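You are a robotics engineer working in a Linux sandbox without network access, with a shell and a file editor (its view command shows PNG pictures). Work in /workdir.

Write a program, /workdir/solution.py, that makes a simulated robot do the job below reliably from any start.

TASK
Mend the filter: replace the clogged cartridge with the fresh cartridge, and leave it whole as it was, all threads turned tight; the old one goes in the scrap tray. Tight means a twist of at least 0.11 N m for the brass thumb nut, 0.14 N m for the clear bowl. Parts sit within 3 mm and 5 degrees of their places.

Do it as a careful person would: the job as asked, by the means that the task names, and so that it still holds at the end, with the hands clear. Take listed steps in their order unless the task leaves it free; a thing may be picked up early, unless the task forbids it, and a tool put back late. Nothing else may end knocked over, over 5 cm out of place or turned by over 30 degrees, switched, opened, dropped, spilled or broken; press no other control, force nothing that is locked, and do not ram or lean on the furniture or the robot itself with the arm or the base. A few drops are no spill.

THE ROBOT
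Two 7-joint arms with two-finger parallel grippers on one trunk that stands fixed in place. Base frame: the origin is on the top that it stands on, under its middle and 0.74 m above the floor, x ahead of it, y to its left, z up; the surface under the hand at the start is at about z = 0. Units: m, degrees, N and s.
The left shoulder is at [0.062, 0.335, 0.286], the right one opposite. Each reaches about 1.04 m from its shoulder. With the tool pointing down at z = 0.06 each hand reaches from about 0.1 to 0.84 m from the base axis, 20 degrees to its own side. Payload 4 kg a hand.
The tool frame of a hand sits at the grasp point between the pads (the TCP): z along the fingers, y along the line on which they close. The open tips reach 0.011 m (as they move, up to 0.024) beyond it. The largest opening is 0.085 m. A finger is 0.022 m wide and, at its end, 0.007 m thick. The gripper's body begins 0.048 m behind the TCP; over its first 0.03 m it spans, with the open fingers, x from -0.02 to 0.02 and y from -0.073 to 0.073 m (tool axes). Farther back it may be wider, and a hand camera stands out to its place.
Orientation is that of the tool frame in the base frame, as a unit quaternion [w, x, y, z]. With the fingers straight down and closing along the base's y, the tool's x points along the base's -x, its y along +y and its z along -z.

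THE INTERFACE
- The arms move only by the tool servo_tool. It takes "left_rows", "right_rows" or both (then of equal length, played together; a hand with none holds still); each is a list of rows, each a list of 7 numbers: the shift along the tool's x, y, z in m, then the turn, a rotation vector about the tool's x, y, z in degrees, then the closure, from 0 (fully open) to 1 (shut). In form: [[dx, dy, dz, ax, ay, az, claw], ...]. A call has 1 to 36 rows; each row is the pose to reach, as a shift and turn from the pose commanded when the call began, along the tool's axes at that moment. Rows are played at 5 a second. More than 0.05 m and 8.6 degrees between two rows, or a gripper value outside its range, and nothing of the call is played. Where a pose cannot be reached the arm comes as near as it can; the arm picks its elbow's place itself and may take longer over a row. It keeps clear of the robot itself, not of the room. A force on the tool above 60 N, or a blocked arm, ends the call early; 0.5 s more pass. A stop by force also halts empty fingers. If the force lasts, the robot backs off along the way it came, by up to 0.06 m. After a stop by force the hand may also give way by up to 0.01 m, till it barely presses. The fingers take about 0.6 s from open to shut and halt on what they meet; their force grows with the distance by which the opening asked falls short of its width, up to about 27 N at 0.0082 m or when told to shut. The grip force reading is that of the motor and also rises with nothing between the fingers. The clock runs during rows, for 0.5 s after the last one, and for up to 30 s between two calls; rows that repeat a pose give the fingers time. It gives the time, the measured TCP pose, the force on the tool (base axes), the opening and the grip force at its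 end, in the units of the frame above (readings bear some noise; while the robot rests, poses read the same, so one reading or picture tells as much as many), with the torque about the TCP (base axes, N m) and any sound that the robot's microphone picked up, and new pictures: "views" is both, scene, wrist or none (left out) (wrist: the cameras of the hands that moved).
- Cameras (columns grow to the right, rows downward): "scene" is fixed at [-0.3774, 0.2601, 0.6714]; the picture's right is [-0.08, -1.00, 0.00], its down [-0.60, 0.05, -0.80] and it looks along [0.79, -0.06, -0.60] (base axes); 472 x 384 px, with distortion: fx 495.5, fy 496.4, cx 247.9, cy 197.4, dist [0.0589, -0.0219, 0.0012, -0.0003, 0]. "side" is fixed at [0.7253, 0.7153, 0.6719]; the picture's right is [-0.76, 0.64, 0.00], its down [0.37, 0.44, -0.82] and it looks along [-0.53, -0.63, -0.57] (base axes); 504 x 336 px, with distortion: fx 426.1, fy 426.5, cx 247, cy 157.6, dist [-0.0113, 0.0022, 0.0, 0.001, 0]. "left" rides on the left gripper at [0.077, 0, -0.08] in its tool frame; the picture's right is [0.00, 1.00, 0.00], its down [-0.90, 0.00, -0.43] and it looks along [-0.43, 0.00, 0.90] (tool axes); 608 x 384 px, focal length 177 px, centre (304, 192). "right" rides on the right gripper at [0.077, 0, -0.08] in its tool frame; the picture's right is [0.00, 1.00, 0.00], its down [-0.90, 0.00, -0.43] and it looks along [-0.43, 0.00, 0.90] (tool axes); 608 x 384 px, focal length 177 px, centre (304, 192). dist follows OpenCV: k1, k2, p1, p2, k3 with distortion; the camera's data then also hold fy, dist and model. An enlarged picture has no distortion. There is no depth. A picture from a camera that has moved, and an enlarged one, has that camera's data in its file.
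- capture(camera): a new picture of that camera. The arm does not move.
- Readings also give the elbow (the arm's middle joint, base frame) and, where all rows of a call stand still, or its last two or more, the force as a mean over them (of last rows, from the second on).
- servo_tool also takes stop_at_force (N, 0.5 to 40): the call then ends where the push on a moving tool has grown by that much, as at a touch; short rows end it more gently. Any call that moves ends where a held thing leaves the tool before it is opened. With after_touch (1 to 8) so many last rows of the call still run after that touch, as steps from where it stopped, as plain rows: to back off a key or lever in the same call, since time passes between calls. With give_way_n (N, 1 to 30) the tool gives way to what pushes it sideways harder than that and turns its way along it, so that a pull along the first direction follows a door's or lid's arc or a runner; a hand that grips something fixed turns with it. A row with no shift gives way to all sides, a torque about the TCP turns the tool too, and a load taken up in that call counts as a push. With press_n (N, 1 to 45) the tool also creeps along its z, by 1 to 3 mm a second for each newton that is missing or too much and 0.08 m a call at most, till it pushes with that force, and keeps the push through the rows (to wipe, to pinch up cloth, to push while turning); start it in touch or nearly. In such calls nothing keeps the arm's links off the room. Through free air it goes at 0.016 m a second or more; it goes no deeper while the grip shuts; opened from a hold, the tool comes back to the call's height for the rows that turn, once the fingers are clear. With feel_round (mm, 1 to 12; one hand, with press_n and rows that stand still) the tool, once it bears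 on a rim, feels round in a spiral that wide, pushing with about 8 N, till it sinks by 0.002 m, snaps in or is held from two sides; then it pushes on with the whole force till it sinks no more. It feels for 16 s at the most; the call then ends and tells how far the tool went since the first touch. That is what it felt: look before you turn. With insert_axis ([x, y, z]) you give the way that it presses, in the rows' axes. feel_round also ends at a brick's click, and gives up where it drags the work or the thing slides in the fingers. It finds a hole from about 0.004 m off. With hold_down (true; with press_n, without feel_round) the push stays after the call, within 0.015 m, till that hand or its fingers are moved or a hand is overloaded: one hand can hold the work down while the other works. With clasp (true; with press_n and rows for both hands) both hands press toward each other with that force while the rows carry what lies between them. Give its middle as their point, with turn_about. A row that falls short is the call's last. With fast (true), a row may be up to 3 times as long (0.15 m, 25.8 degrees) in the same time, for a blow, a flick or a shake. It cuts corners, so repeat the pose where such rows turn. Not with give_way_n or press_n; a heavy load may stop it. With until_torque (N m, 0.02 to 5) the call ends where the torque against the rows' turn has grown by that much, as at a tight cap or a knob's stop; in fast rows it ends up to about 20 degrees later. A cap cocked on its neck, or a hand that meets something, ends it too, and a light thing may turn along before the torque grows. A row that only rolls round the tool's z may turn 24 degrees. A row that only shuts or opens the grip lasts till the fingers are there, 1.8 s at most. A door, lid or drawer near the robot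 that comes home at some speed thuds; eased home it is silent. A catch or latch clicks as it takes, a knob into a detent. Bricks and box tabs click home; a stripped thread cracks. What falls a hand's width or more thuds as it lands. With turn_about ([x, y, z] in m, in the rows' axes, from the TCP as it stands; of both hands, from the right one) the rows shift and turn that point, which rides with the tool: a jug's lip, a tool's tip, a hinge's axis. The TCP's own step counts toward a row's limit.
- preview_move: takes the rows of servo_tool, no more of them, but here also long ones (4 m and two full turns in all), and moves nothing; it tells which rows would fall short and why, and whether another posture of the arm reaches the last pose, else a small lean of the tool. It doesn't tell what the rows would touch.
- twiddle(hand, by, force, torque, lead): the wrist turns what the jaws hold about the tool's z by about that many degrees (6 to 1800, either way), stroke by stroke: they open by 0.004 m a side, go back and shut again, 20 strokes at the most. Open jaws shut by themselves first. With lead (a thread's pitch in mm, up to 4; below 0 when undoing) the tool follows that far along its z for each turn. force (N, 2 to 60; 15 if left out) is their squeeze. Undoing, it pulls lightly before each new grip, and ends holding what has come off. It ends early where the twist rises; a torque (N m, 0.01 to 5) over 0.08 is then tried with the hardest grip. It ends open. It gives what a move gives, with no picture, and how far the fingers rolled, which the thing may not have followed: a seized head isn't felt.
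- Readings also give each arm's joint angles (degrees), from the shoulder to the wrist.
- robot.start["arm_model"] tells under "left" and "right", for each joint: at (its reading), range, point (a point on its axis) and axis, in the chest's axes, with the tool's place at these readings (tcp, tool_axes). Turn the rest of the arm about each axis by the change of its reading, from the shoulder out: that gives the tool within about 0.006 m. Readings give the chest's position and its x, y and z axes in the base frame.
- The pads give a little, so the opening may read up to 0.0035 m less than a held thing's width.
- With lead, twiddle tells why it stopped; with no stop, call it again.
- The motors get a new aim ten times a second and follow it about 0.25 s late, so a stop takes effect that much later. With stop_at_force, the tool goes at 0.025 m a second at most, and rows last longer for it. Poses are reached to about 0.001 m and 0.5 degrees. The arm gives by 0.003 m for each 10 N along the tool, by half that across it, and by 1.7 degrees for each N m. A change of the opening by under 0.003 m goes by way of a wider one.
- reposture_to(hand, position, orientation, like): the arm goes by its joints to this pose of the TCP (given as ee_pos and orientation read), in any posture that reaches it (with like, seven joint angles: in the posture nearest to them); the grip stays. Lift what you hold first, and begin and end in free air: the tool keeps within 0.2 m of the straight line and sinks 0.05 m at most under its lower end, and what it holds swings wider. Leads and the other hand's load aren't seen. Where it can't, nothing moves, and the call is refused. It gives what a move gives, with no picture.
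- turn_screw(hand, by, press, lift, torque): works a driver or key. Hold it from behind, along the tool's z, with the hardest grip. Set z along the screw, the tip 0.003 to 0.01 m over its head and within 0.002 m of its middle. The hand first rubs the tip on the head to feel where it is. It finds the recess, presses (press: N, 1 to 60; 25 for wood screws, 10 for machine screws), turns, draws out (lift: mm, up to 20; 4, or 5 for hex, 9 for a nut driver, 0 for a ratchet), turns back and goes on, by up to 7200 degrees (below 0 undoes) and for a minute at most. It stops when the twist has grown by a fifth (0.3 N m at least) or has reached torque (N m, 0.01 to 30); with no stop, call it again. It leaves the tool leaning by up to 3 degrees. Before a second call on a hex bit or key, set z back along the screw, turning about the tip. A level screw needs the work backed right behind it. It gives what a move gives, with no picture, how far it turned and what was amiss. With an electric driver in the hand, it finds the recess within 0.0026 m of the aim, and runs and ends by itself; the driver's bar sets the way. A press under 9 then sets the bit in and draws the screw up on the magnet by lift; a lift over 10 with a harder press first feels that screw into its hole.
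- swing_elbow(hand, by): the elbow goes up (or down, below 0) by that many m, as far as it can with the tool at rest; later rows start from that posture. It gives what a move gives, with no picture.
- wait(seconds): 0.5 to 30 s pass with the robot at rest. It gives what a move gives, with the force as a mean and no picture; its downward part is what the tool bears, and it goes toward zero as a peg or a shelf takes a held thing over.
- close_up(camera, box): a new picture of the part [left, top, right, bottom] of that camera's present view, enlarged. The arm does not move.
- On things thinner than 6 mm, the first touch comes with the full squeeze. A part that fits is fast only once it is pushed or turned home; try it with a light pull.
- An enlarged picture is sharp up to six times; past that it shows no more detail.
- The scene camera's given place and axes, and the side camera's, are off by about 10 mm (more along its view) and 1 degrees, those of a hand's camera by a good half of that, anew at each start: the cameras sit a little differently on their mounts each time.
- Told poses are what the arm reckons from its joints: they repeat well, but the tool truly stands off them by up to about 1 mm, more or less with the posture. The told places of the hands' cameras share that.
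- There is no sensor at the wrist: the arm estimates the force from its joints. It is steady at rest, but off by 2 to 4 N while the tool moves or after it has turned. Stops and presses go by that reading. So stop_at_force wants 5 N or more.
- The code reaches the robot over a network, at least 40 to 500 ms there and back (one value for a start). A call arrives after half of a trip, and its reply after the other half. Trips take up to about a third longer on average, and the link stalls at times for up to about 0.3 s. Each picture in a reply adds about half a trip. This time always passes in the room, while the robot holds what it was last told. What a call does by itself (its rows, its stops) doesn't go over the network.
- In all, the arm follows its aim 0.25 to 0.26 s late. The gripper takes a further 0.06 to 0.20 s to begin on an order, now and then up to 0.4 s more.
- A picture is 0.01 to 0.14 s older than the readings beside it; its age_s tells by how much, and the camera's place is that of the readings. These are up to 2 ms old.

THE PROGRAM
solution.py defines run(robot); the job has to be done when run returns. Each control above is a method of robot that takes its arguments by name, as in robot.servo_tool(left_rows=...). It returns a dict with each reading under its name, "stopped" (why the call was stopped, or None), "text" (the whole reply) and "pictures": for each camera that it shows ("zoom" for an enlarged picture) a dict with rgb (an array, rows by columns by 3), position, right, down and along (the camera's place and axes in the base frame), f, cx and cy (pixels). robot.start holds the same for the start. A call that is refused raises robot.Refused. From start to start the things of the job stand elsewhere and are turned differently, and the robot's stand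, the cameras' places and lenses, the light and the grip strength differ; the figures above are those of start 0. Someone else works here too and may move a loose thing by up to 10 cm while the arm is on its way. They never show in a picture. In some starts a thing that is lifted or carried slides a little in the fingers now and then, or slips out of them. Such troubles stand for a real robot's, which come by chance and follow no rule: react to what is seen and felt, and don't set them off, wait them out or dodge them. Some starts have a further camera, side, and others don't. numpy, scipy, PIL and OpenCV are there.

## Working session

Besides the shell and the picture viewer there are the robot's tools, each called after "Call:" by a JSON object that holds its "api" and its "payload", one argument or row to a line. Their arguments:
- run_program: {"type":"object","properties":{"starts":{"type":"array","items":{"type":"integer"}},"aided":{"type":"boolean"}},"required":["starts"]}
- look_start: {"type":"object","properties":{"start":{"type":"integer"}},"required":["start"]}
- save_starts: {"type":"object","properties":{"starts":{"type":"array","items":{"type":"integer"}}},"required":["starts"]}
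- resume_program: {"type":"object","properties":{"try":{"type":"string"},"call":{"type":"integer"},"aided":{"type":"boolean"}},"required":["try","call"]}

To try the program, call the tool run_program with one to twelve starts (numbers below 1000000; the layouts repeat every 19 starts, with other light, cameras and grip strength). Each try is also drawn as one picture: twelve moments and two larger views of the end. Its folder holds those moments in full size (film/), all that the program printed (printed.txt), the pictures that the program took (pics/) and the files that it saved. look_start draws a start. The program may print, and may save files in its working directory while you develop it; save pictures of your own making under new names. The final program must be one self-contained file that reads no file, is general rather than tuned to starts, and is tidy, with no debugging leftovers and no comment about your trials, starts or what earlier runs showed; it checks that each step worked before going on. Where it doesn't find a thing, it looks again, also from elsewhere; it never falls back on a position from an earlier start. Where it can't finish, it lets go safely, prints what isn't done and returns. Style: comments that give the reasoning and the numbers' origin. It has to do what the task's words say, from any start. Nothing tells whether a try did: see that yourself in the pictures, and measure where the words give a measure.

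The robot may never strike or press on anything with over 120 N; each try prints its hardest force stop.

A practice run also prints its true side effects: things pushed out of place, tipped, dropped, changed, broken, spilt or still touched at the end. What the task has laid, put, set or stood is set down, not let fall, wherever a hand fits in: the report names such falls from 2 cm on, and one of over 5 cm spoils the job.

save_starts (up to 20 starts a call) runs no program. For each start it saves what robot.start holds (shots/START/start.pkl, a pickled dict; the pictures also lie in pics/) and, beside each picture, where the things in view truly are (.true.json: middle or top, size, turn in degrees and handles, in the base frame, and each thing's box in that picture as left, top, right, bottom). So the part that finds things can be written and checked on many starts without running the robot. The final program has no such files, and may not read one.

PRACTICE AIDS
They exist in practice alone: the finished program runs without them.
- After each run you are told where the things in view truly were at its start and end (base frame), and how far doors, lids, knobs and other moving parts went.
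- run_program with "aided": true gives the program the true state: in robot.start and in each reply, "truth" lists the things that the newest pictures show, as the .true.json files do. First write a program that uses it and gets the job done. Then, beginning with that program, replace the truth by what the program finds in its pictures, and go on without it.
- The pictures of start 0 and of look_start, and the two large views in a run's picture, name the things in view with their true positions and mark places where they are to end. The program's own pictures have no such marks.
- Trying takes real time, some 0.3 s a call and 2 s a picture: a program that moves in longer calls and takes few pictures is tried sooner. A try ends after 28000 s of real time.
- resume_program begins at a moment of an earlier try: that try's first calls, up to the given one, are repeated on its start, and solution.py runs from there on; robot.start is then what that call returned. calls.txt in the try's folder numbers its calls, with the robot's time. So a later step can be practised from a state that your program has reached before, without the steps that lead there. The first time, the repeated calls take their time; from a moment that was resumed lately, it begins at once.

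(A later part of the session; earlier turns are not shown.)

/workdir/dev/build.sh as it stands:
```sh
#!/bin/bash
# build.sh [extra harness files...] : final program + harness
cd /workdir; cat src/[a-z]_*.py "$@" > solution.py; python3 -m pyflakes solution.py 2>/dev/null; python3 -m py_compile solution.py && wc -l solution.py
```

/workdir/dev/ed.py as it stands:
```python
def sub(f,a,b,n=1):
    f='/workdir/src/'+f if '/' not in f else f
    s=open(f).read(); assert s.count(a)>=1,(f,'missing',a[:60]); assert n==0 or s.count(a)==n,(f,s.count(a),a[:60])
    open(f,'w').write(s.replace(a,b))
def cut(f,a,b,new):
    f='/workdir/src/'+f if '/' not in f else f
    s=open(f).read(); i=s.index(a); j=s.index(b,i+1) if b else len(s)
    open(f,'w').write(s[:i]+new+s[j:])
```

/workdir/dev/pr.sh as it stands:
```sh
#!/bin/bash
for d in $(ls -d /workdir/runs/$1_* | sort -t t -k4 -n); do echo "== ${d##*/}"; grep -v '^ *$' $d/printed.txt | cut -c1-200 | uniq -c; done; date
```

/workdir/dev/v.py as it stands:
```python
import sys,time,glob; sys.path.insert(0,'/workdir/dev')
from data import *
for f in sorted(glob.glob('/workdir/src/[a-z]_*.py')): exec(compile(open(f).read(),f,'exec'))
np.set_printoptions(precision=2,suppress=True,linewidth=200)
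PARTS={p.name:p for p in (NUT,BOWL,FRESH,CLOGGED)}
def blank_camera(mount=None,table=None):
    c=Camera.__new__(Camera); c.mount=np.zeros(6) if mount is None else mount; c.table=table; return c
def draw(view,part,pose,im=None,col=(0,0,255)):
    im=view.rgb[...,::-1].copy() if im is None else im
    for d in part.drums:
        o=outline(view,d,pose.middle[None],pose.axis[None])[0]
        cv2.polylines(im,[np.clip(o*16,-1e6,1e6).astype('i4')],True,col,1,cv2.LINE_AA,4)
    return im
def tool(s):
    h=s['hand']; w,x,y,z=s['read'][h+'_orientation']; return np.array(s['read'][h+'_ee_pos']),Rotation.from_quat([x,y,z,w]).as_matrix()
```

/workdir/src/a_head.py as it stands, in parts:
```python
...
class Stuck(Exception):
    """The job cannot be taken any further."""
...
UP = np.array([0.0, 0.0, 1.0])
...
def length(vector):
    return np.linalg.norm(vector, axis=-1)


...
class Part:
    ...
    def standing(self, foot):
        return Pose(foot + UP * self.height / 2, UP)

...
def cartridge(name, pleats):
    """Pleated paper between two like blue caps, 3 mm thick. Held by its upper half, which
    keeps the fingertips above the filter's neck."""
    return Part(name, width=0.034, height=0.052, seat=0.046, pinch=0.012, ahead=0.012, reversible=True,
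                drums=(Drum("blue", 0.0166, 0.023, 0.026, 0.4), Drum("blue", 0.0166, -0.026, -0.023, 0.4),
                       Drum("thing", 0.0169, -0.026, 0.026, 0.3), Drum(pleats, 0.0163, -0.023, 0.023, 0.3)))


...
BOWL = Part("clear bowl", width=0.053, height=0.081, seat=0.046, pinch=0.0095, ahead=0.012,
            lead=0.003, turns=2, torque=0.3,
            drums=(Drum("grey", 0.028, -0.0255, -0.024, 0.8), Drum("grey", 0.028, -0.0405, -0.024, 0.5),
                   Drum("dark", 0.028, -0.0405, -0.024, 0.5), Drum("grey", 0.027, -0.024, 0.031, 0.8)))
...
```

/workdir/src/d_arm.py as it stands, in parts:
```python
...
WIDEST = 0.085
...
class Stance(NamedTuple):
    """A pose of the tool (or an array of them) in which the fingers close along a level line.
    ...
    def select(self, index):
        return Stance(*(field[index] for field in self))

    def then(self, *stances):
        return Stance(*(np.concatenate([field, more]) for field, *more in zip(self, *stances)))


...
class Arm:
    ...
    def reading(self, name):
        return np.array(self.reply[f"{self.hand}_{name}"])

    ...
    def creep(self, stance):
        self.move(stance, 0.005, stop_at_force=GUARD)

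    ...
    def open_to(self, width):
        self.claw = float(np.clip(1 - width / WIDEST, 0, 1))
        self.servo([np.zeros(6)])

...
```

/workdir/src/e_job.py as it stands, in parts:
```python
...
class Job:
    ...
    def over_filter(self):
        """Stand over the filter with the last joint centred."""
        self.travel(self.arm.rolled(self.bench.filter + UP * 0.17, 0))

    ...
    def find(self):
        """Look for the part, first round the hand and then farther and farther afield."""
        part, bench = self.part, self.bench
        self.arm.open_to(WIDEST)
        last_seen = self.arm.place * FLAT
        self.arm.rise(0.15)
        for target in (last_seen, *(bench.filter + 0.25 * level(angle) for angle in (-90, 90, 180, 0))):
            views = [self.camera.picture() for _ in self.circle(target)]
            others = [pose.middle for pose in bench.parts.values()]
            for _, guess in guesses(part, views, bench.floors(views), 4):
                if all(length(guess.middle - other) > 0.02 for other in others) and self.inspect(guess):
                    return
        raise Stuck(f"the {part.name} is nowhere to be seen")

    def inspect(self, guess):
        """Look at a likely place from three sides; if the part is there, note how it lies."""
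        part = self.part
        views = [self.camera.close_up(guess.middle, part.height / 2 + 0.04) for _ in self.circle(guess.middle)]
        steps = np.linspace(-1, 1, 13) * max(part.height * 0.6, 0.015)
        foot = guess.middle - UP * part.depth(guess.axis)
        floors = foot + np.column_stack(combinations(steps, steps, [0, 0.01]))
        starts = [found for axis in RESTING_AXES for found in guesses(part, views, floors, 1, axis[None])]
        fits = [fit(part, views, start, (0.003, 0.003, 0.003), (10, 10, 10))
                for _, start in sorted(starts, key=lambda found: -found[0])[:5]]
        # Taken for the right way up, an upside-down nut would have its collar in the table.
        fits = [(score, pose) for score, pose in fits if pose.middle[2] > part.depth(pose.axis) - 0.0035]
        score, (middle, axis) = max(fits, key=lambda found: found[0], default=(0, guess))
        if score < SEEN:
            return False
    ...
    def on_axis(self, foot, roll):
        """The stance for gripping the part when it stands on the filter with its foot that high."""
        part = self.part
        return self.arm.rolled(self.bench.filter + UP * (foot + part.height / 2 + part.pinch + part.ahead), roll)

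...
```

View /workdir/pics/m.png

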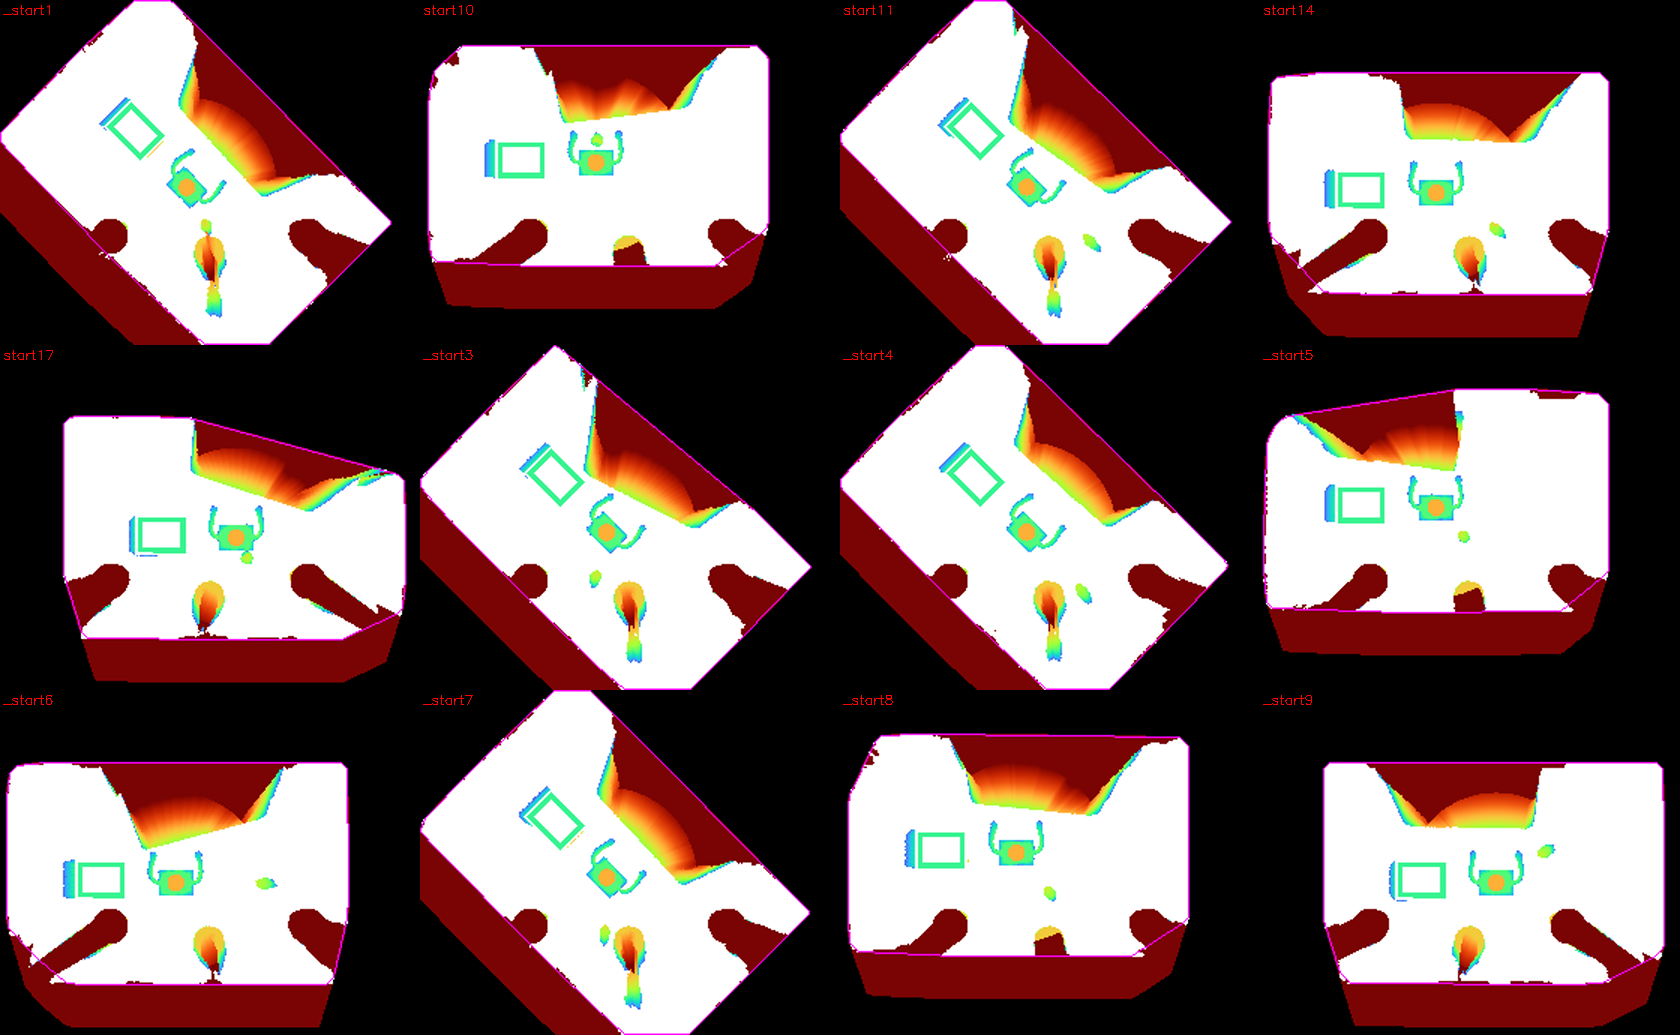

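```bash
cd /workdir && cat > /tmp/e2.py <<'EOF'
import sys; sys.path.insert(0,'dev')
from ed import *
sub('e_job.py','''                if all(length(guess.middle - other) > 0.02 for other in others) and self.inspect(guess):
                    return
        raise Stuck(f"the {part.name} is nowhere to be seen")
''','''                if all(length(guess.middle - other) > 0.02 for other in others) and self.inspect(guess):
                    return
            if part is BOWL and target is last_seen and self.feel_for_bowl():
                return
        raise Stuck(f"the {part.name} is nowhere to be seen")

    def feel_for_bowl(self):
        """Against the black head the bowl's ring does not show, so there it is felt for. The
        fingers close to less than its width, but not as far as the cartridge."""
        arm = self.arm
        self.over_filter()
        arm.creep(self.on_axis(BOWL.loose_seat, 0))
        arm.open_to(BOWL.width - 0.01)
        if arm.reading("opening") > BOWL.width - 0.005:
            self.bench.parts[BOWL] = BOWL.standing(self.bench.filter + UP * BOWL.loose_seat)
        arm.open_to(WIDEST)
        return BOWL in self.bench.parts
''')
EOF
python3 /tmp/e2.py && dev/build.sh dev/spy.py && python3 - <<'EOF'
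import sys; sys.path.insert(0,'/workdir/dev')
from v import *
a=Stance(np.zeros((3,3)),np.zeros(3),np.zeros(3)); s=a.select(1)
try: print(a.then(s,s))
except Exception as e: print('ERR',e)
EOF
```

```text
1424 solution.py
Stance(place=array([[0., 0., 0.],
       [0., 0., 0.],
       [0., 0., 0.],
       [0., 0., 0.],
       [0., 0., 0.]]), heading=array([0., 0., 0., 0., 0.]), pitch=array([0., 0., 0., 0., 0.]))
```

Call:
{"api": "run_program", "payload": {
  "starts": [3,4,5,7,14,12,13,15,16,18,1,6],
  "aided": true
}}

```text
start 3: the program ran to its end; ended at 600 s after 270 calls; force stops 0; side effects: none; picture: runs/015_start3/film.png
truly, at the start (base frame, m): fresh cartridge middle [0.075, 0.112, 0.026], turned 133.0 degrees; brass thumb nut middle [0.223, 0.074, 0.106], turned -135.0 degrees; clear bowl middle [0.223, 0.074, 0.087], turned -135.0 degrees; clogged cartridge middle [0.223, 0.074, 0.072], turned -135.0 degrees; scrap tray top [0.407, 0.244, 0.004], turned -135.0 degrees; leaflet middle [0.419, -0.083, 0.133], turned -117.0 degrees; scrap tray middle [0.407, 0.244, 0.02], turned -135.0 degrees
truly, at the end (base frame, m): fresh cartridge middle [0.223, 0.076, 0.072], turned -158.0 degrees; brass thumb nut middle [0.223, 0.074, 0.106], turned 103.0 degrees; clear bowl middle [0.223, 0.074, 0.087], turned -49.0 degrees; clogged cartridge middle [0.405, 0.246, 0.03], turned -70.0 degrees; scrap tray top [0.407, 0.244, 0.004], turned -135.0 degrees; leaflet middle [0.419, -0.083, 0.133], turned -117.0 degrees; scrap tray middle [0.407, 0.244, 0.02], turned -135.0 degrees

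start 4: the program ran to its end; ended at 709 s after 312 calls; force stops 0; side effects: none; picture: runs/015_start4/film.png
truly, at the start (base frame, m): fresh cartridge middle [0.025, -0.111, 0.026], turned 156.0 degrees; brass thumb nut middle [0.223, 0.074, 0.106], turned -135.0 degrees; clear bowl middle [0.223, 0.074, 0.087], turned -135.0 degrees; clogged cartridge middle [0.223, 0.074, 0.072], turned -135.0 degrees; scrap tray top [0.407, 0.244, 0.004], turned -135.0 degrees; leaflet middle [0.451, -0.108, 0.133], turned -132.0 degrees; scrap tray middle [0.407, 0.244, 0.02], turned -135.0 degrees
truly, at the end (base frame, m): fresh cartridge middle [0.224, 0.074, 0.072], turned 143.0 degrees; brass thumb nut middle [0.223, 0.074, 0.106], turned 92.0 degrees; clear bowl middle [0.223, 0.074, 0.087], turned -7.0 degrees; clogged cartridge middle [0.41, 0.243, 0.03], turned -110.0 degrees; scrap tray top [0.407, 0.244, 0.004], turned -135.0 degrees; leaflet middle [0.451, -0.108, 0.133], turned -132.0 degrees; scrap tray middle [0.407, 0.244, 0.02], turned -135.0 degrees

start 5: the program ran to its end; ended at 812 s after 308 calls; force stops 0; side effects: none; picture: runs/015_start5/film.png
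truly, at the start (base frame, m): fresh cartridge middle [0.209, 0.018, 0.026], turned 164.0 degrees; brass thumb nut middle [0.305, 0.11, 0.106], turned -90.0 degrees; clear bowl middle [0.305, 0.11, 0.087], turned -90.0 degrees; clogged cartridge middle [0.305, 0.11, 0.072], turned -90.0 degrees; scrap tray top [0.315, 0.36, 0.004], turned -90.0 degrees; leaflet middle [0.556, 0.244, 0.133], turned -98.0 degrees; scrap tray middle [0.315, 0.36, 0.02], turned -90.0 degrees
truly, at the end (base frame, m): fresh cartridge middle [0.305, 0.11, 0.072], turned 155.0 degrees; brass thumb nut middle [0.305, 0.11, 0.106], turned 146.0 degrees; clear bowl middle [0.305, 0.11, 0.087], turned 10.0 degrees; clogged cartridge middle [0.319, 0.363, 0.03], turned -139.0 degrees; scrap tray top [0.315, 0.36, 0.004], turned -90.0 degrees; leaflet middle [0.556, 0.244, 0.133], turned -98.0 degrees; scrap tray middle [0.315, 0.36, 0.02], turned -90.0 degrees

start 7: the program ran to its end; ended at 617 s after 295 calls; force stops 0; side effects: none; picture: runs/015_start7/film.png
truly, at the start (base frame, m): fresh cartridge middle [0.037, 0.081, 0.026], turned 135.0 degrees; brass thumb nut middle [0.223, 0.074, 0.106], turned -135.0 degrees; clear bowl middle [0.223, 0.074, 0.087], turned -135.0 degrees; clogged cartridge middle [0.223, 0.074, 0.072], turned -135.0 degrees; scrap tray top [0.407, 0.244, 0.004], turned -135.0 degrees; leaflet middle [0.418, -0.106, 0.133], turned -137.0 degrees; scrap tray middle [0.407, 0.244, 0.02], turned -135.0 degrees
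truly, at the end (base frame, m): fresh cartridge middle [0.222, 0.075, 0.072], turned 33.0 degrees; brass thumb nut middle [0.223, 0.074, 0.106], turned 77.0 degrees; clear bowl middle [0.223, 0.074, 0.087], turned -46.0 degrees; clogged cartridge middle [0.41, 0.245, 0.03], turned -90.0 degrees; scrap tray top [0.407, 0.244, 0.004], turned -135.0 degrees; leaflet middle [0.418, -0.106, 0.133], turned -137.0 degrees; scrap tray middle [0.407, 0.244, 0.02], turned -135.0 degrees

start 14: the program ran to its end; ended at 663 s after 272 calls; force stops 0; side effects: none; picture: runs/015_start14/film.png
truly, at the start (base frame, m): fresh cartridge middle [0.084, -0.089, 0.026], turned 3.0 degrees; brass thumb nut middle [0.205, 0.11, 0.106], turned -90.0 degrees; clear bowl middle [0.205, 0.11, 0.087], turned -90.0 degrees; clogged cartridge middle [0.205, 0.11, 0.072], turned -90.0 degrees; scrap tray top [0.215, 0.36, 0.004], turned -90.0 degrees; leaflet middle [0.486, -0.004, 0.133], turned -92.0 degrees; scrap tray middle [0.215, 0.36, 0.02], turned -90.0 degrees
truly, at the end (base frame, m): fresh cartridge middle [0.204, 0.11, 0.072], turned 124.0 degrees; brass thumb nut middle [0.205, 0.11, 0.106], turned 160.0 degrees; clear bowl middle [0.205, 0.11, 0.087], turned 1.0 degrees; clogged cartridge middle [0.216, 0.34, 0.03], turned -91.0 degrees; scrap tray top [0.215, 0.36, 0.004], turned -90.0 degrees; leaflet middle [0.486, -0.004, 0.133], turned -92.0 degrees; scrap tray middle [0.215, 0.36, 0.02], turned -90.0 degrees

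start 12: the program ran to its end; ended at 717 s after 320 calls; force stops 0; side effects: none; picture: runs/015_start12/film.png
truly, at the start (base frame, m): fresh cartridge middle [0.215, 0.195, 0.026], turned -156.0 degrees; brass thumb nut middle [0.223, 0.074, 0.106], turned -135.0 degrees; clear bowl middle [0.223, 0.074, 0.087], turned -135.0 degrees; clogged cartridge middle [0.223, 0.074, 0.072], turned -135.0 degrees; scrap tray top [0.407, 0.244, 0.004], turned -135.0 degrees; leaflet middle [0.426, -0.101, 0.133], turned -121.0 degrees; scrap tray middle [0.407, 0.244, 0.02], turned -135.0 degrees
truly, at the end (base frame, m): fresh cartridge middle [0.224, 0.074, 0.072], turned -157.0 degrees; brass thumb nut middle [0.223, 0.074, 0.106], turned 116.0 degrees; clear bowl middle [0.223, 0.074, 0.087], turned -29.0 degrees; clogged cartridge middle [0.409, 0.245, 0.03], turned -151.0 degrees; scrap tray top [0.407, 0.244, 0.004], turned -135.0 degrees; leaflet middle [0.426, -0.101, 0.133], turned -121.0 degrees; scrap tray middle [0.407, 0.244, 0.02], turned -135.0 degrees

start 13: the program ran to its end; ended at 621 s after 264 calls; force stops 0; side effects: none; picture: runs/015_start13/film.png
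truly, at the start (base frame, m): fresh cartridge middle [0.158, -0.007, 0.026], turned 30.0 degrees; brass thumb nut middle [0.223, 0.074, 0.106], turned -135.0 degrees; clear bowl middle [0.223, 0.074, 0.087], turned -135.0 degrees; clogged cartridge middle [0.223, 0.074, 0.072], turned -135.0 degrees; scrap tray top [0.407, 0.244, 0.004], turned -135.0 degrees; leaflet middle [0.415, -0.028, 0.133], turned -138.0 degrees; scrap tray middle [0.407, 0.244, 0.02], turned -135.0 degrees
truly, at the end (base frame, m): fresh cartridge middle [0.223, 0.075, 0.072], turned 57.0 degrees; brass thumb nut middle [0.223, 0.074, 0.106], turned 74.0 degrees; clear bowl middle [0.223, 0.074, 0.087], turned -45.0 degrees; clogged cartridge middle [0.41, 0.246, 0.03], turned -90.0 degrees; scrap tray top [0.407, 0.244, 0.004], turned -135.0 degrees; leaflet middle [0.415, -0.028, 0.133], turned -138.0 degrees; scrap tray middle [0.407, 0.244, 0.02], turned -135.0 degrees

start 15: the program ran to its end; ended at 601 s after 269 calls; force stops 0; side effects: none; picture: runs/015_start15/film.png
truly, at the start (base frame, m): fresh cartridge middle [0.226, -0.046, 0.026], turned -144.0 degrees; brass thumb nut middle [0.305, 0.11, 0.106], turned -90.0 degrees; clear bowl middle [0.305, 0.11, 0.087], turned -90.0 degrees; clogged cartridge middle [0.305, 0.11, 0.072], turned -90.0 degrees; scrap tray top [0.315, 0.36, 0.004], turned -90.0 degrees; leaflet middle [0.556, 0.12, 0.133], turned -84.0 degrees; scrap tray middle [0.315, 0.36, 0.02], turned -90.0 degrees
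truly, at the end (base frame, m): fresh cartridge middle [0.305, 0.11, 0.072], turned -143.0 degrees; brass thumb nut middle [0.305, 0.11, 0.106], turned 162.0 degrees; clear bowl middle [0.305, 0.11, 0.087], turned 2.0 degrees; clogged cartridge middle [0.319, 0.362, 0.03], turned -131.0 degrees; scrap tray top [0.315, 0.36, 0.004], turned -90.0 degrees; leaflet middle [0.556, 0.12, 0.133], turned -84.0 degrees; scrap tray middle [0.315, 0.36, 0.02], turned -90.0 degrees

start 16: the program ran to its end; ended at 700 s after 305 calls; force stops 0; side effects: none; picture: runs/015_start16/film.png
truly, at the start (base frame, m): fresh cartridge middle [0.366, -0.168, 0.026], turned 112.0 degrees; brass thumb nut middle [0.305, 0.11, 0.106], turned -90.0 degrees; clear bowl middle [0.305, 0.11, 0.087], turned -90.0 degrees; clogged cartridge middle [0.305, 0.11, 0.072], turned -90.0 degrees; scrap tray top [0.315, 0.36, 0.004], turned -90.0 degrees; leaflet middle [0.534, 0.013, 0.133], turned -87.0 degrees; scrap tray middle [0.315, 0.36, 0.02], turned -90.0 degrees
truly, at the end (base frame, m): fresh cartridge middle [0.305, 0.109, 0.072], turned 63.0 degrees; brass thumb nut middle [0.305, 0.11, 0.106], turned 122.0 degrees; clear bowl middle [0.305, 0.11, 0.087], turned 1.0 degrees; clogged cartridge middle [0.32, 0.363, 0.03], turned -109.0 degrees; scrap tray top [0.315, 0.36, 0.004], turned -90.0 degrees; leaflet middle [0.534, 0.013, 0.133], turned -87.0 degrees; scrap tray middle [0.315, 0.36, 0.02], turned -90.0 degrees

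start 18: the program ran to its end; ended at 625 s after 265 calls; force stops 0; side effects: none; picture: runs/015_start18/film.png
truly, at the start (base frame, m): fresh cartridge middle [0.257, -0.009, 0.026], turned 3.0 degrees; brass thumb nut middle [0.305, 0.11, 0.106], turned -90.0 degrees; clear bowl middle [0.305, 0.11, 0.087], turned -90.0 degrees; clogged cartridge middle [0.305, 0.11, 0.072], turned -90.0 degrees; scrap tray top [0.315, 0.36, 0.004], turned -90.0 degrees; leaflet middle [0.547, 0.064, 0.133], turned -104.0 degrees; scrap tray middle [0.315, 0.36, 0.02], turned -90.0 degrees
truly, at the end (base frame, m): fresh cartridge middle [0.305, 0.11, 0.072], turned 3.0 degrees; brass thumb nut middle [0.305, 0.11, 0.106], turned 172.0 degrees; clear bowl middle [0.305, 0.11, 0.087], turned 0.0 degrees; clogged cartridge middle [0.32, 0.362, 0.03], turned -109.0 degrees; scrap tray top [0.315, 0.36, 0.004], turned -90.0 degrees; leaflet middle [0.547, 0.064, 0.133], turned -104.0 degrees; scrap tray middle [0.315, 0.36, 0.02], turned -90.0 degrees

start 1: the program ran to its end; ended at 628 s after 286 calls; force stops 0; side effects: none; picture: runs/015_start1/film.png
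truly, at the start (base frame, m): fresh cartridge middle [0.096, 0.011, 0.026], turned -60.0 degrees; brass thumb nut middle [0.223, 0.074, 0.106], turned -135.0 degrees; clear bowl middle [0.223, 0.074, 0.087], turned -135.0 degrees; clogged cartridge middle [0.223, 0.074, 0.072], turned -135.0 degrees; scrap tray top [0.407, 0.244, 0.004], turned -135.0 degrees; leaflet middle [0.412, -0.109, 0.133], turned -137.0 degrees; scrap tray middle [0.407, 0.244, 0.02], turned -135.0 degrees
truly, at the end (base frame, m): fresh cartridge middle [0.222, 0.074, 0.072], turned 19.0 degrees; brass thumb nut middle [0.223, 0.074, 0.106], turned 97.0 degrees; clear bowl middle [0.223, 0.074, 0.087], turned -45.0 degrees; clogged cartridge middle [0.404, 0.246, 0.03], turned -90.0 degrees; scrap tray top [0.407, 0.244, 0.004], turned -135.0 degrees; leaflet middle [0.412, -0.109, 0.133], turned -137.0 degrees; scrap tray middle [0.407, 0.244, 0.02], turned -135.0 degrees

start 6: the program ran to its end; ended at 623 s after 287 calls; force stops 0; side effects: none; picture: runs/015_start6/film.png
truly, at the start (base frame, m): fresh cartridge middle [0.203, -0.184, 0.026], turned -60.0 degrees; brass thumb nut middle [0.205, 0.11, 0.106], turned -90.0 degrees; clear bowl middle [0.205, 0.11, 0.087], turned -90.0 degrees; clogged cartridge middle [0.205, 0.11, 0.072], turned -90.0 degrees; scrap tray top [0.215, 0.36, 0.004], turned -90.0 degrees; leaflet middle [0.467, 0.041, 0.133], turned -75.0 degrees; scrap tray middle [0.215, 0.36, 0.02], turned -90.0 degrees
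truly, at the end (base frame, m): fresh cartridge middle [0.204, 0.111, 0.072], turned -37.0 degrees; brass thumb nut middle [0.205, 0.11, 0.106], turned 162.0 degrees; clear bowl middle [0.205, 0.11, 0.087], turned 12.0 degrees; clogged cartridge middle [0.214, 0.345, 0.03], turned -115.0 degrees; scrap tray top [0.215, 0.36, 0.004], turned -90.0 degrees; leaflet middle [0.467, 0.041, 0.133], turned -75.0 degrees; scrap tray middle [0.215, 0.36, 0.02], turned -90.0 degrees
```

```bash
cd /workdir && dev/pr.sh 015; grep -l -i "leant\|blocked" runs/015_*/log.txt; grep -h -o "heard[^|]*" runs/015_*/log.txt | sort | uniq -c; cp -r src dev/src_v2
```

```text
== 015_start1
      1 The filter is mended: fresh cartridge in, nut and bowl tight, old cartridge in the tray.
== 015_start12
      1 screw the clear bowl tight: the hand was stopped on its way (stopped in row 12 (right hand): the force on the tool changed by as much as was asked; the commanded pose now lies on the row's line, as fa
      1 screw the clear bowl tight: it did not come to rest on the table
      1 The filter is mended: fresh cartridge in, nut and bowl tight, old cartridge in the tray.
== 015_start13
      1 The filter is mended: fresh cartridge in, nut and bowl tight, old cartridge in the tray.
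== 015_start14
      1 The filter is mended: fresh cartridge in, nut and bowl tight, old cartridge in the tray.
== 015_start15
      1 The filter is mended: fresh cartridge in, nut and bowl tight, old cartridge in the tray.
== 015_start16
      1 screw the brass thumb nut tight: it is no longer where it was
      1 The filter is mended: fresh cartridge in, nut and bowl tight, old cartridge in the tray.
== 015_start18
      1 The filter is mended: fresh cartridge in, nut and bowl tight, old cartridge in the tray.
== 015_start3
      1 The filter is mended: fresh cartridge in, nut and bowl tight, old cartridge in the tray.
== 015_start4
      1 screw the clear bowl tight: it is no longer where it was
      1 The filter is mended: fresh cartridge in, nut and bowl tight, old cartridge in the tray.
== 015_start5
      1 screw the clear bowl tight: it does not go down onto the filter
      1 screw the clear bowl tight: it did not come to rest on the table
      1 The filter is mended: fresh cartridge in, nut and bowl tight, old cartridge in the tray.
== 015_start6
      1 The filter is mended: fresh cartridge in, nut and bowl tight, old cartridge in the tray.
== 015_start7
      1 The filter is mended: fresh cartridge in, nut and bowl tight, old cartridge in the tray.
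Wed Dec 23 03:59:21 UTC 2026
```

```bash
cd /workdir && for d in runs/015_*; do echo "== $d"; grep -h "twiddle\|until_torque" $d/log.txt | sed 's/work>persist>.*screw_on>//; s/ p=.* F=/ F=/; s/ gf=.*el=\[[^]]*\]//; s/{[^}]*}//' | grep -v "spin [0-9]*  t=[0-9.]* F=[^a-z]*o=[0-9.]* *$" | cut -c1-220; done
```

```text
== runs/015_start1
243 tighten twiddle  t=512.0 F=[-4.7, 1.6, 1.2] o=0.039 fingers rolled: 107.0 | strokes: 3 | stopped: the twist at the wrist rose to the torque asked for
244 tighten twiddle  t=524.0 F=[-5.0, -0.8, 1.3] o=0.0384 fingers rolled: 2.0 | strokes: 2 | stopped: the twist at the wrist rose to the torque asked for
283 tighten twiddle  t=612.2 F=[-3.6, 1.8, 1.6] o=0.0669 fingers rolled: 73.0 | strokes: 3 | stopped: the twist at the wrist rose to the torque asked for
284 tighten twiddle  t=623.5 F=[-2.7, 0.3, 1.5] o=0.0653 fingers rolled: 2.0 | strokes: 2 | stopped: the twist at the wrist rose to the torque asked for
== runs/015_start12
225 tighten twiddle  t=514.5 F=[0.1, 4.1, -0.2] o=0.0396 fingers rolled: 97.0 | strokes: 3 | stopped: the twist at the wrist rose to the torque asked for
226 tighten twiddle  t=526.5 F=[0.5, 3.5, -0.4] o=0.0384 fingers rolled: 2.0 | strokes: 2 | stopped: the twist at the wrist rose to the torque asked for
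317 tighten twiddle  t=699.8 F=[-0.2, 4.7, 0.0] o=0.0668 fingers rolled: 72.0 | strokes: 3 | stopped: the twist at the wrist rose to the torque asked for
318 tighten twiddle  t=711.9 F=[1.2, 4.3, -0.5] o=0.0672 fingers rolled: 1.0 | strokes: 2 | stopped: the twist at the wrist rose to the torque asked for
== runs/015_start13
222 tighten twiddle  t=500.3 F=[-0.3, 0.4, -2.0] o=0.0396 fingers rolled: 102.0 | strokes: 3 | stopped: the twist at the wrist rose to the torque asked for
223 tighten twiddle  t=512.2 F=[-0.3, 0.5, -2.1] o=0.0384 fingers rolled: 2.0 | strokes: 2 | stopped: the twist at the wrist rose to the torque asked for
261 tighten twiddle  t=605.0 F=[0.1, -0.2, -0.2] o=0.0672 fingers rolled: 95.0 | strokes: 3 | stopped: the twist at the wrist rose to the torque asked for
262 tighten twiddle  t=617.1 F=[0.1, 1.8, 0.3] o=0.0668 fingers rolled: 1.0 | strokes: 2 | stopped: the twist at the wrist rose to the torque asked for
== runs/015_start14
216 spin 25  t=392.7 F=[-0.8, 0.7, -3.7] o=0.0252 stopped in row 24 (right hand): the torque grew by the amount asked; the commanded pose is now the measured one
222 tighten twiddle  t=437.6 F=[-1.6, -2.9, -4.9] o=0.0384 fingers rolled: 540.0 | strokes: 4
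223 tighten twiddle  t=484.0 F=[-2.9, -3.2, -4.2] o=0.0384 fingers rolled: 540.0 | strokes: 4
224 tighten twiddle  t=530.0 F=[-0.5, -2.6, -4.2] o=0.0384 fingers rolled: 540.0 | strokes: 4
225 tighten twiddle  t=544.1 F=[-1.6, -1.6, -3.1] o=0.0384 fingers rolled: 32.0 | strokes: 2 | stopped: the twist at the wrist rose to the torque asked for
226 tighten twiddle  t=555.9 F=[-2.1, -1.9, -4.7] o=0.0384 fingers rolled: 2.0 | strokes: 2 | stopped: the twist at the wrist rose to the torque asked for
269 tighten twiddle  t=647.3 F=[-1.3, -3.0, -2.5] o=0.0664 fingers rolled: 71.0 | strokes: 3 | stopped: the twist at the wrist rose to the torque asked for
270 tighten twiddle  t=659.5 F=[-2.4, -2.9, -3.1] o=0.0668 fingers rolled: 1.0 | strokes: 2 | stopped: the twist at the wrist rose to the torque asked for
== runs/015_start15
224 tighten twiddle  t=469.7 F=[-3.5, 5.2, 0.9] o=0.0392 fingers rolled: 97.0 | strokes: 3 | stopped: the twist at the wrist rose to the torque asked for
225 tighten twiddle  t=481.6 F=[-1.8, 5.8, -0.9] o=0.038 fingers rolled: 2.0 | strokes: 2 | stopped: the twist at the wrist rose to the torque asked for
266 tighten twiddle  t=584.8 F=[-3.5, 9.9, 1.9] o=0.0668 fingers rolled: 72.0 | strokes: 3 | stopped: the twist at the wrist rose to the torque asked for
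267 tighten twiddle  t=596.9 F=[-1.7, 7.9, 1.4] o=0.0668 fingers rolled: 2.0 | strokes: 2 | stopped: the twist at the wrist rose to the torque asked for
== runs/015_start16
231 spin 25  t=469.4 F=[1.9, 2.4, 3.3] o=0.0256 head pan, tilt: [14.4, 56.1]
236 spin 25  t=484.4 F=[1.1, 3.2, 2.9] o=0.0252 head pan, tilt: [14.4, 56.1]
240 spin 25  t=498.8 F=[1.7, -2.7, 2.3] o=0.0252 head pan, tilt: [14.4, 56.1]
244 spin 25  t=512.9 F=[5.3, 0.7, 4.6] o=0.0252 head pan, tilt: [14.4, 56.1]
249 spin 25  t=528.2 F=[2.9, 0.8, 2.3] o=0.0252 head pan, tilt: [14.4, 56.1]
253 spin 25  t=542.5 F=[-0.4, 4.6, 0.0] o=0.0252 head pan, tilt: [14.4, 56.1]
257 spin 17  t=555.3 F=[0.7, 3.2, 0.7] o=0.0252 head pan, tilt: [14.4, 56.1]
263 tighten twiddle  t=579.6 F=[0.3, 1.5, 4.7] o=0.0391 head pan, tilt: [14.4, 56.1] | fingers rolled: 122.0 | strokes: 3 | stopped: the twist at the wrist rose to the torque asked for
264 tighten twiddle  t=591.4 F=[2.1, 3.5, 1.0] o=0.0384 head pan, tilt: [14.4, 56.1] | fingers rolled: 1.0 | strokes: 2 | stopped: the twist at the wrist rose to the torque asked for
293 spin 25  t=651.6 F=[1.9, 2.9, 2.6] o=0.0516 head pan, tilt: [14.4, 56.1]
297 spin 9  t=663.0 F=[0.0, 2.4, 4.4] o=0.0516 head pan, tilt: [14.4, 56.1]
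302 tighten twiddle  t=683.6 F=[-0.9, 1.8, 4.7] o=0.0668 head pan, tilt: [14.4, 56.1] | fingers rolled: 73.0 | strokes: 3 | stopped: the twist at the wrist rose to the torque asked for
303 tighten twiddle  t=695.8 F=[0.3, 2.3, 4.0] o=0.066 head pan, tilt: [14.4, 56.1] | fingers rolled: 2.0 | strokes: 2 | stopped: the twist at the wrist rose to the torque asked for
== runs/015_start18
222 tighten twiddle  t=504.9 F=[-4.1, 2.4, 2.0] o=0.0391 fingers rolled: 97.0 | strokes: 3 | stopped: the twist at the wrist rose to the torque asked for
223 tighten twiddle  t=516.8 F=[-4.8, 3.4, 1.1] o=0.0384 fingers rolled: 1.0 | strokes: 2 | stopped: the twist at the wrist rose to the torque asked for
262 tighten twiddle  t=609.2 F=[-7.9, 4.3, 2.5] o=0.0672 fingers rolled: 72.0 | strokes: 3 | stopped: the twist at the wrist rose to the torque asked for
263 tighten twiddle  t=621.0 F=[-7.6, 2.9, 1.1] o=0.0665 fingers rolled: 2.0 | strokes: 2 | stopped: the twist at the wrist rose to the torque asked for
== runs/015_start3
227 tighten twiddle  t=485.9 F=[-1.8, 0.7, 1.6] o=0.0392 fingers rolled: 119.0 | strokes: 3 | stopped: the twist at the wrist rose to the torque asked for
228 tighten twiddle  t=497.6 F=[-1.0, 1.2, 3.0] o=0.0385 fingers rolled: 0.0 | strokes: 2 | stopped: the twist at the wrist rose to the torque asked for
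267 tighten twiddle  t=584.3 F=[-1.8, 2.0, 3.3] o=0.0668 fingers rolled: 72.0 | strokes: 3 | stopped: the twist at the wrist rose to the torque asked for
268 tighten twiddle  t=596.3 F=[-1.3, 2.1, 2.5] o=0.0665 fingers rolled: 2.0 | strokes: 2 | stopped: the twist at the wrist rose to the torque asked for
== runs/015_start4
227 spin 25  t=437.4 F=[4.0, -4.1, -2.5] o=0.0251 stopped in row 17 (right hand): the torque grew by the amount asked; the commanded pose is now the measured one
233 tighten twiddle  t=480.6 F=[3.8, -3.0, -3.6] o=0.0383 fingers rolled: 540.0 | strokes: 4
234 tighten twiddle  t=526.6 F=[3.5, -3.1, -2.4] o=0.0383 fingers rolled: 540.0 | strokes: 4
235 tighten twiddle  t=552.7 F=[3.6, -3.2, -1.9] o=0.0381 fingers rolled: 129.0 | strokes: 3 | stopped: the twist at the wrist rose to the torque asked for
236 tighten twiddle  t=564.3 F=[3.3, -2.8, -2.7] o=0.0381 fingers rolled: 1.0 | strokes: 2 | stopped: the twist at the wrist rose to the torque asked for
309 tighten twiddle  t=692.6 F=[6.2, -3.8, -2.5] o=0.0659 fingers rolled: 72.0 | strokes: 3 | stopped: the twist at the wrist rose to the torque asked for
310 tighten twiddle  t=704.5 F=[6.3, -2.4, -1.4] o=0.0664 fingers rolled: 1.0 | strokes: 2 | stopped: the twist at the wrist rose to the torque asked for
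== runs/015_start5
223 tighten twiddle  t=578.7 F=[-1.7, 5.5, -0.7] o=0.0385 fingers rolled: 97.0 | strokes: 3 | stopped: the twist at the wrist rose to the torque asked for
224 tighten twiddle  t=590.9 F=[-1.2, 4.6, -1.0] o=0.0381 fingers rolled: 0.0 | strokes: 2 | stopped: the twist at the wrist rose to the torque asked for
305 tighten twiddle  t=794.4 F=[-2.3, 4.1, -2.1] o=0.067 fingers rolled: 73.0 | strokes: 3 | stopped: the twist at the wrist rose to the torque asked for
306 tighten twiddle  t=807.0 F=[-1.3, 4.5, -2.0] o=0.0659 fingers rolled: 1.0 | strokes: 2 | stopped: the twist at the wrist rose to the torque asked for
== runs/015_start6
245 tighten twiddle  t=508.4 F=[1.0, -4.5, -1.2] o=0.0392 fingers rolled: 96.0 | strokes: 3 | stopped: the twist at the wrist rose to the torque asked for
246 tighten twiddle  t=520.2 F=[1.4, -3.7, -0.6] o=0.0383 fingers rolled: 2.0 | strokes: 2 | stopped: the twist at the wrist rose to the torque asked for
284 tighten twiddle  t=607.2 F=[0.3, -2.4, -1.0] o=0.0668 fingers rolled: 71.0 | strokes: 3 | stopped: the twist at the wrist rose to the torque asked for
285 tighten twiddle  t=618.9 F=[0.5, -4.0, -1.5] o=0.0661 fingers rolled: 2.0 | strokes: 2 | stopped: the twist at the wrist rose to the torque asked for
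== runs/015_start7
253 tighten twiddle  t=505.2 F=[-2.3, 2.6, -1.5] o=0.0395 fingers rolled: 97.0 | strokes: 3 | stopped: the twist at the wrist rose to the torque asked for
254 tighten twiddle  t=516.9 F=[-3.8, 1.8, -1.0] o=0.0385 fingers rolled: 2.0 | strokes: 2 | stopped: the twist at the wrist rose to the torque asked for
292 tighten twiddle  t=601.1 F=[-3.1, 3.8, -2.1] o=0.0673 fingers rolled: 72.0 | strokes: 3 | stopped: the twist at the wrist rose to the torque asked for
293 tighten twiddle  t=612.9 F=[-2.5, 3.5, -2.2] o=0.0653 fingers rolled: 1.0 | strokes: 2 | stopped: the twist at the wrist rose to the torque asked for
```

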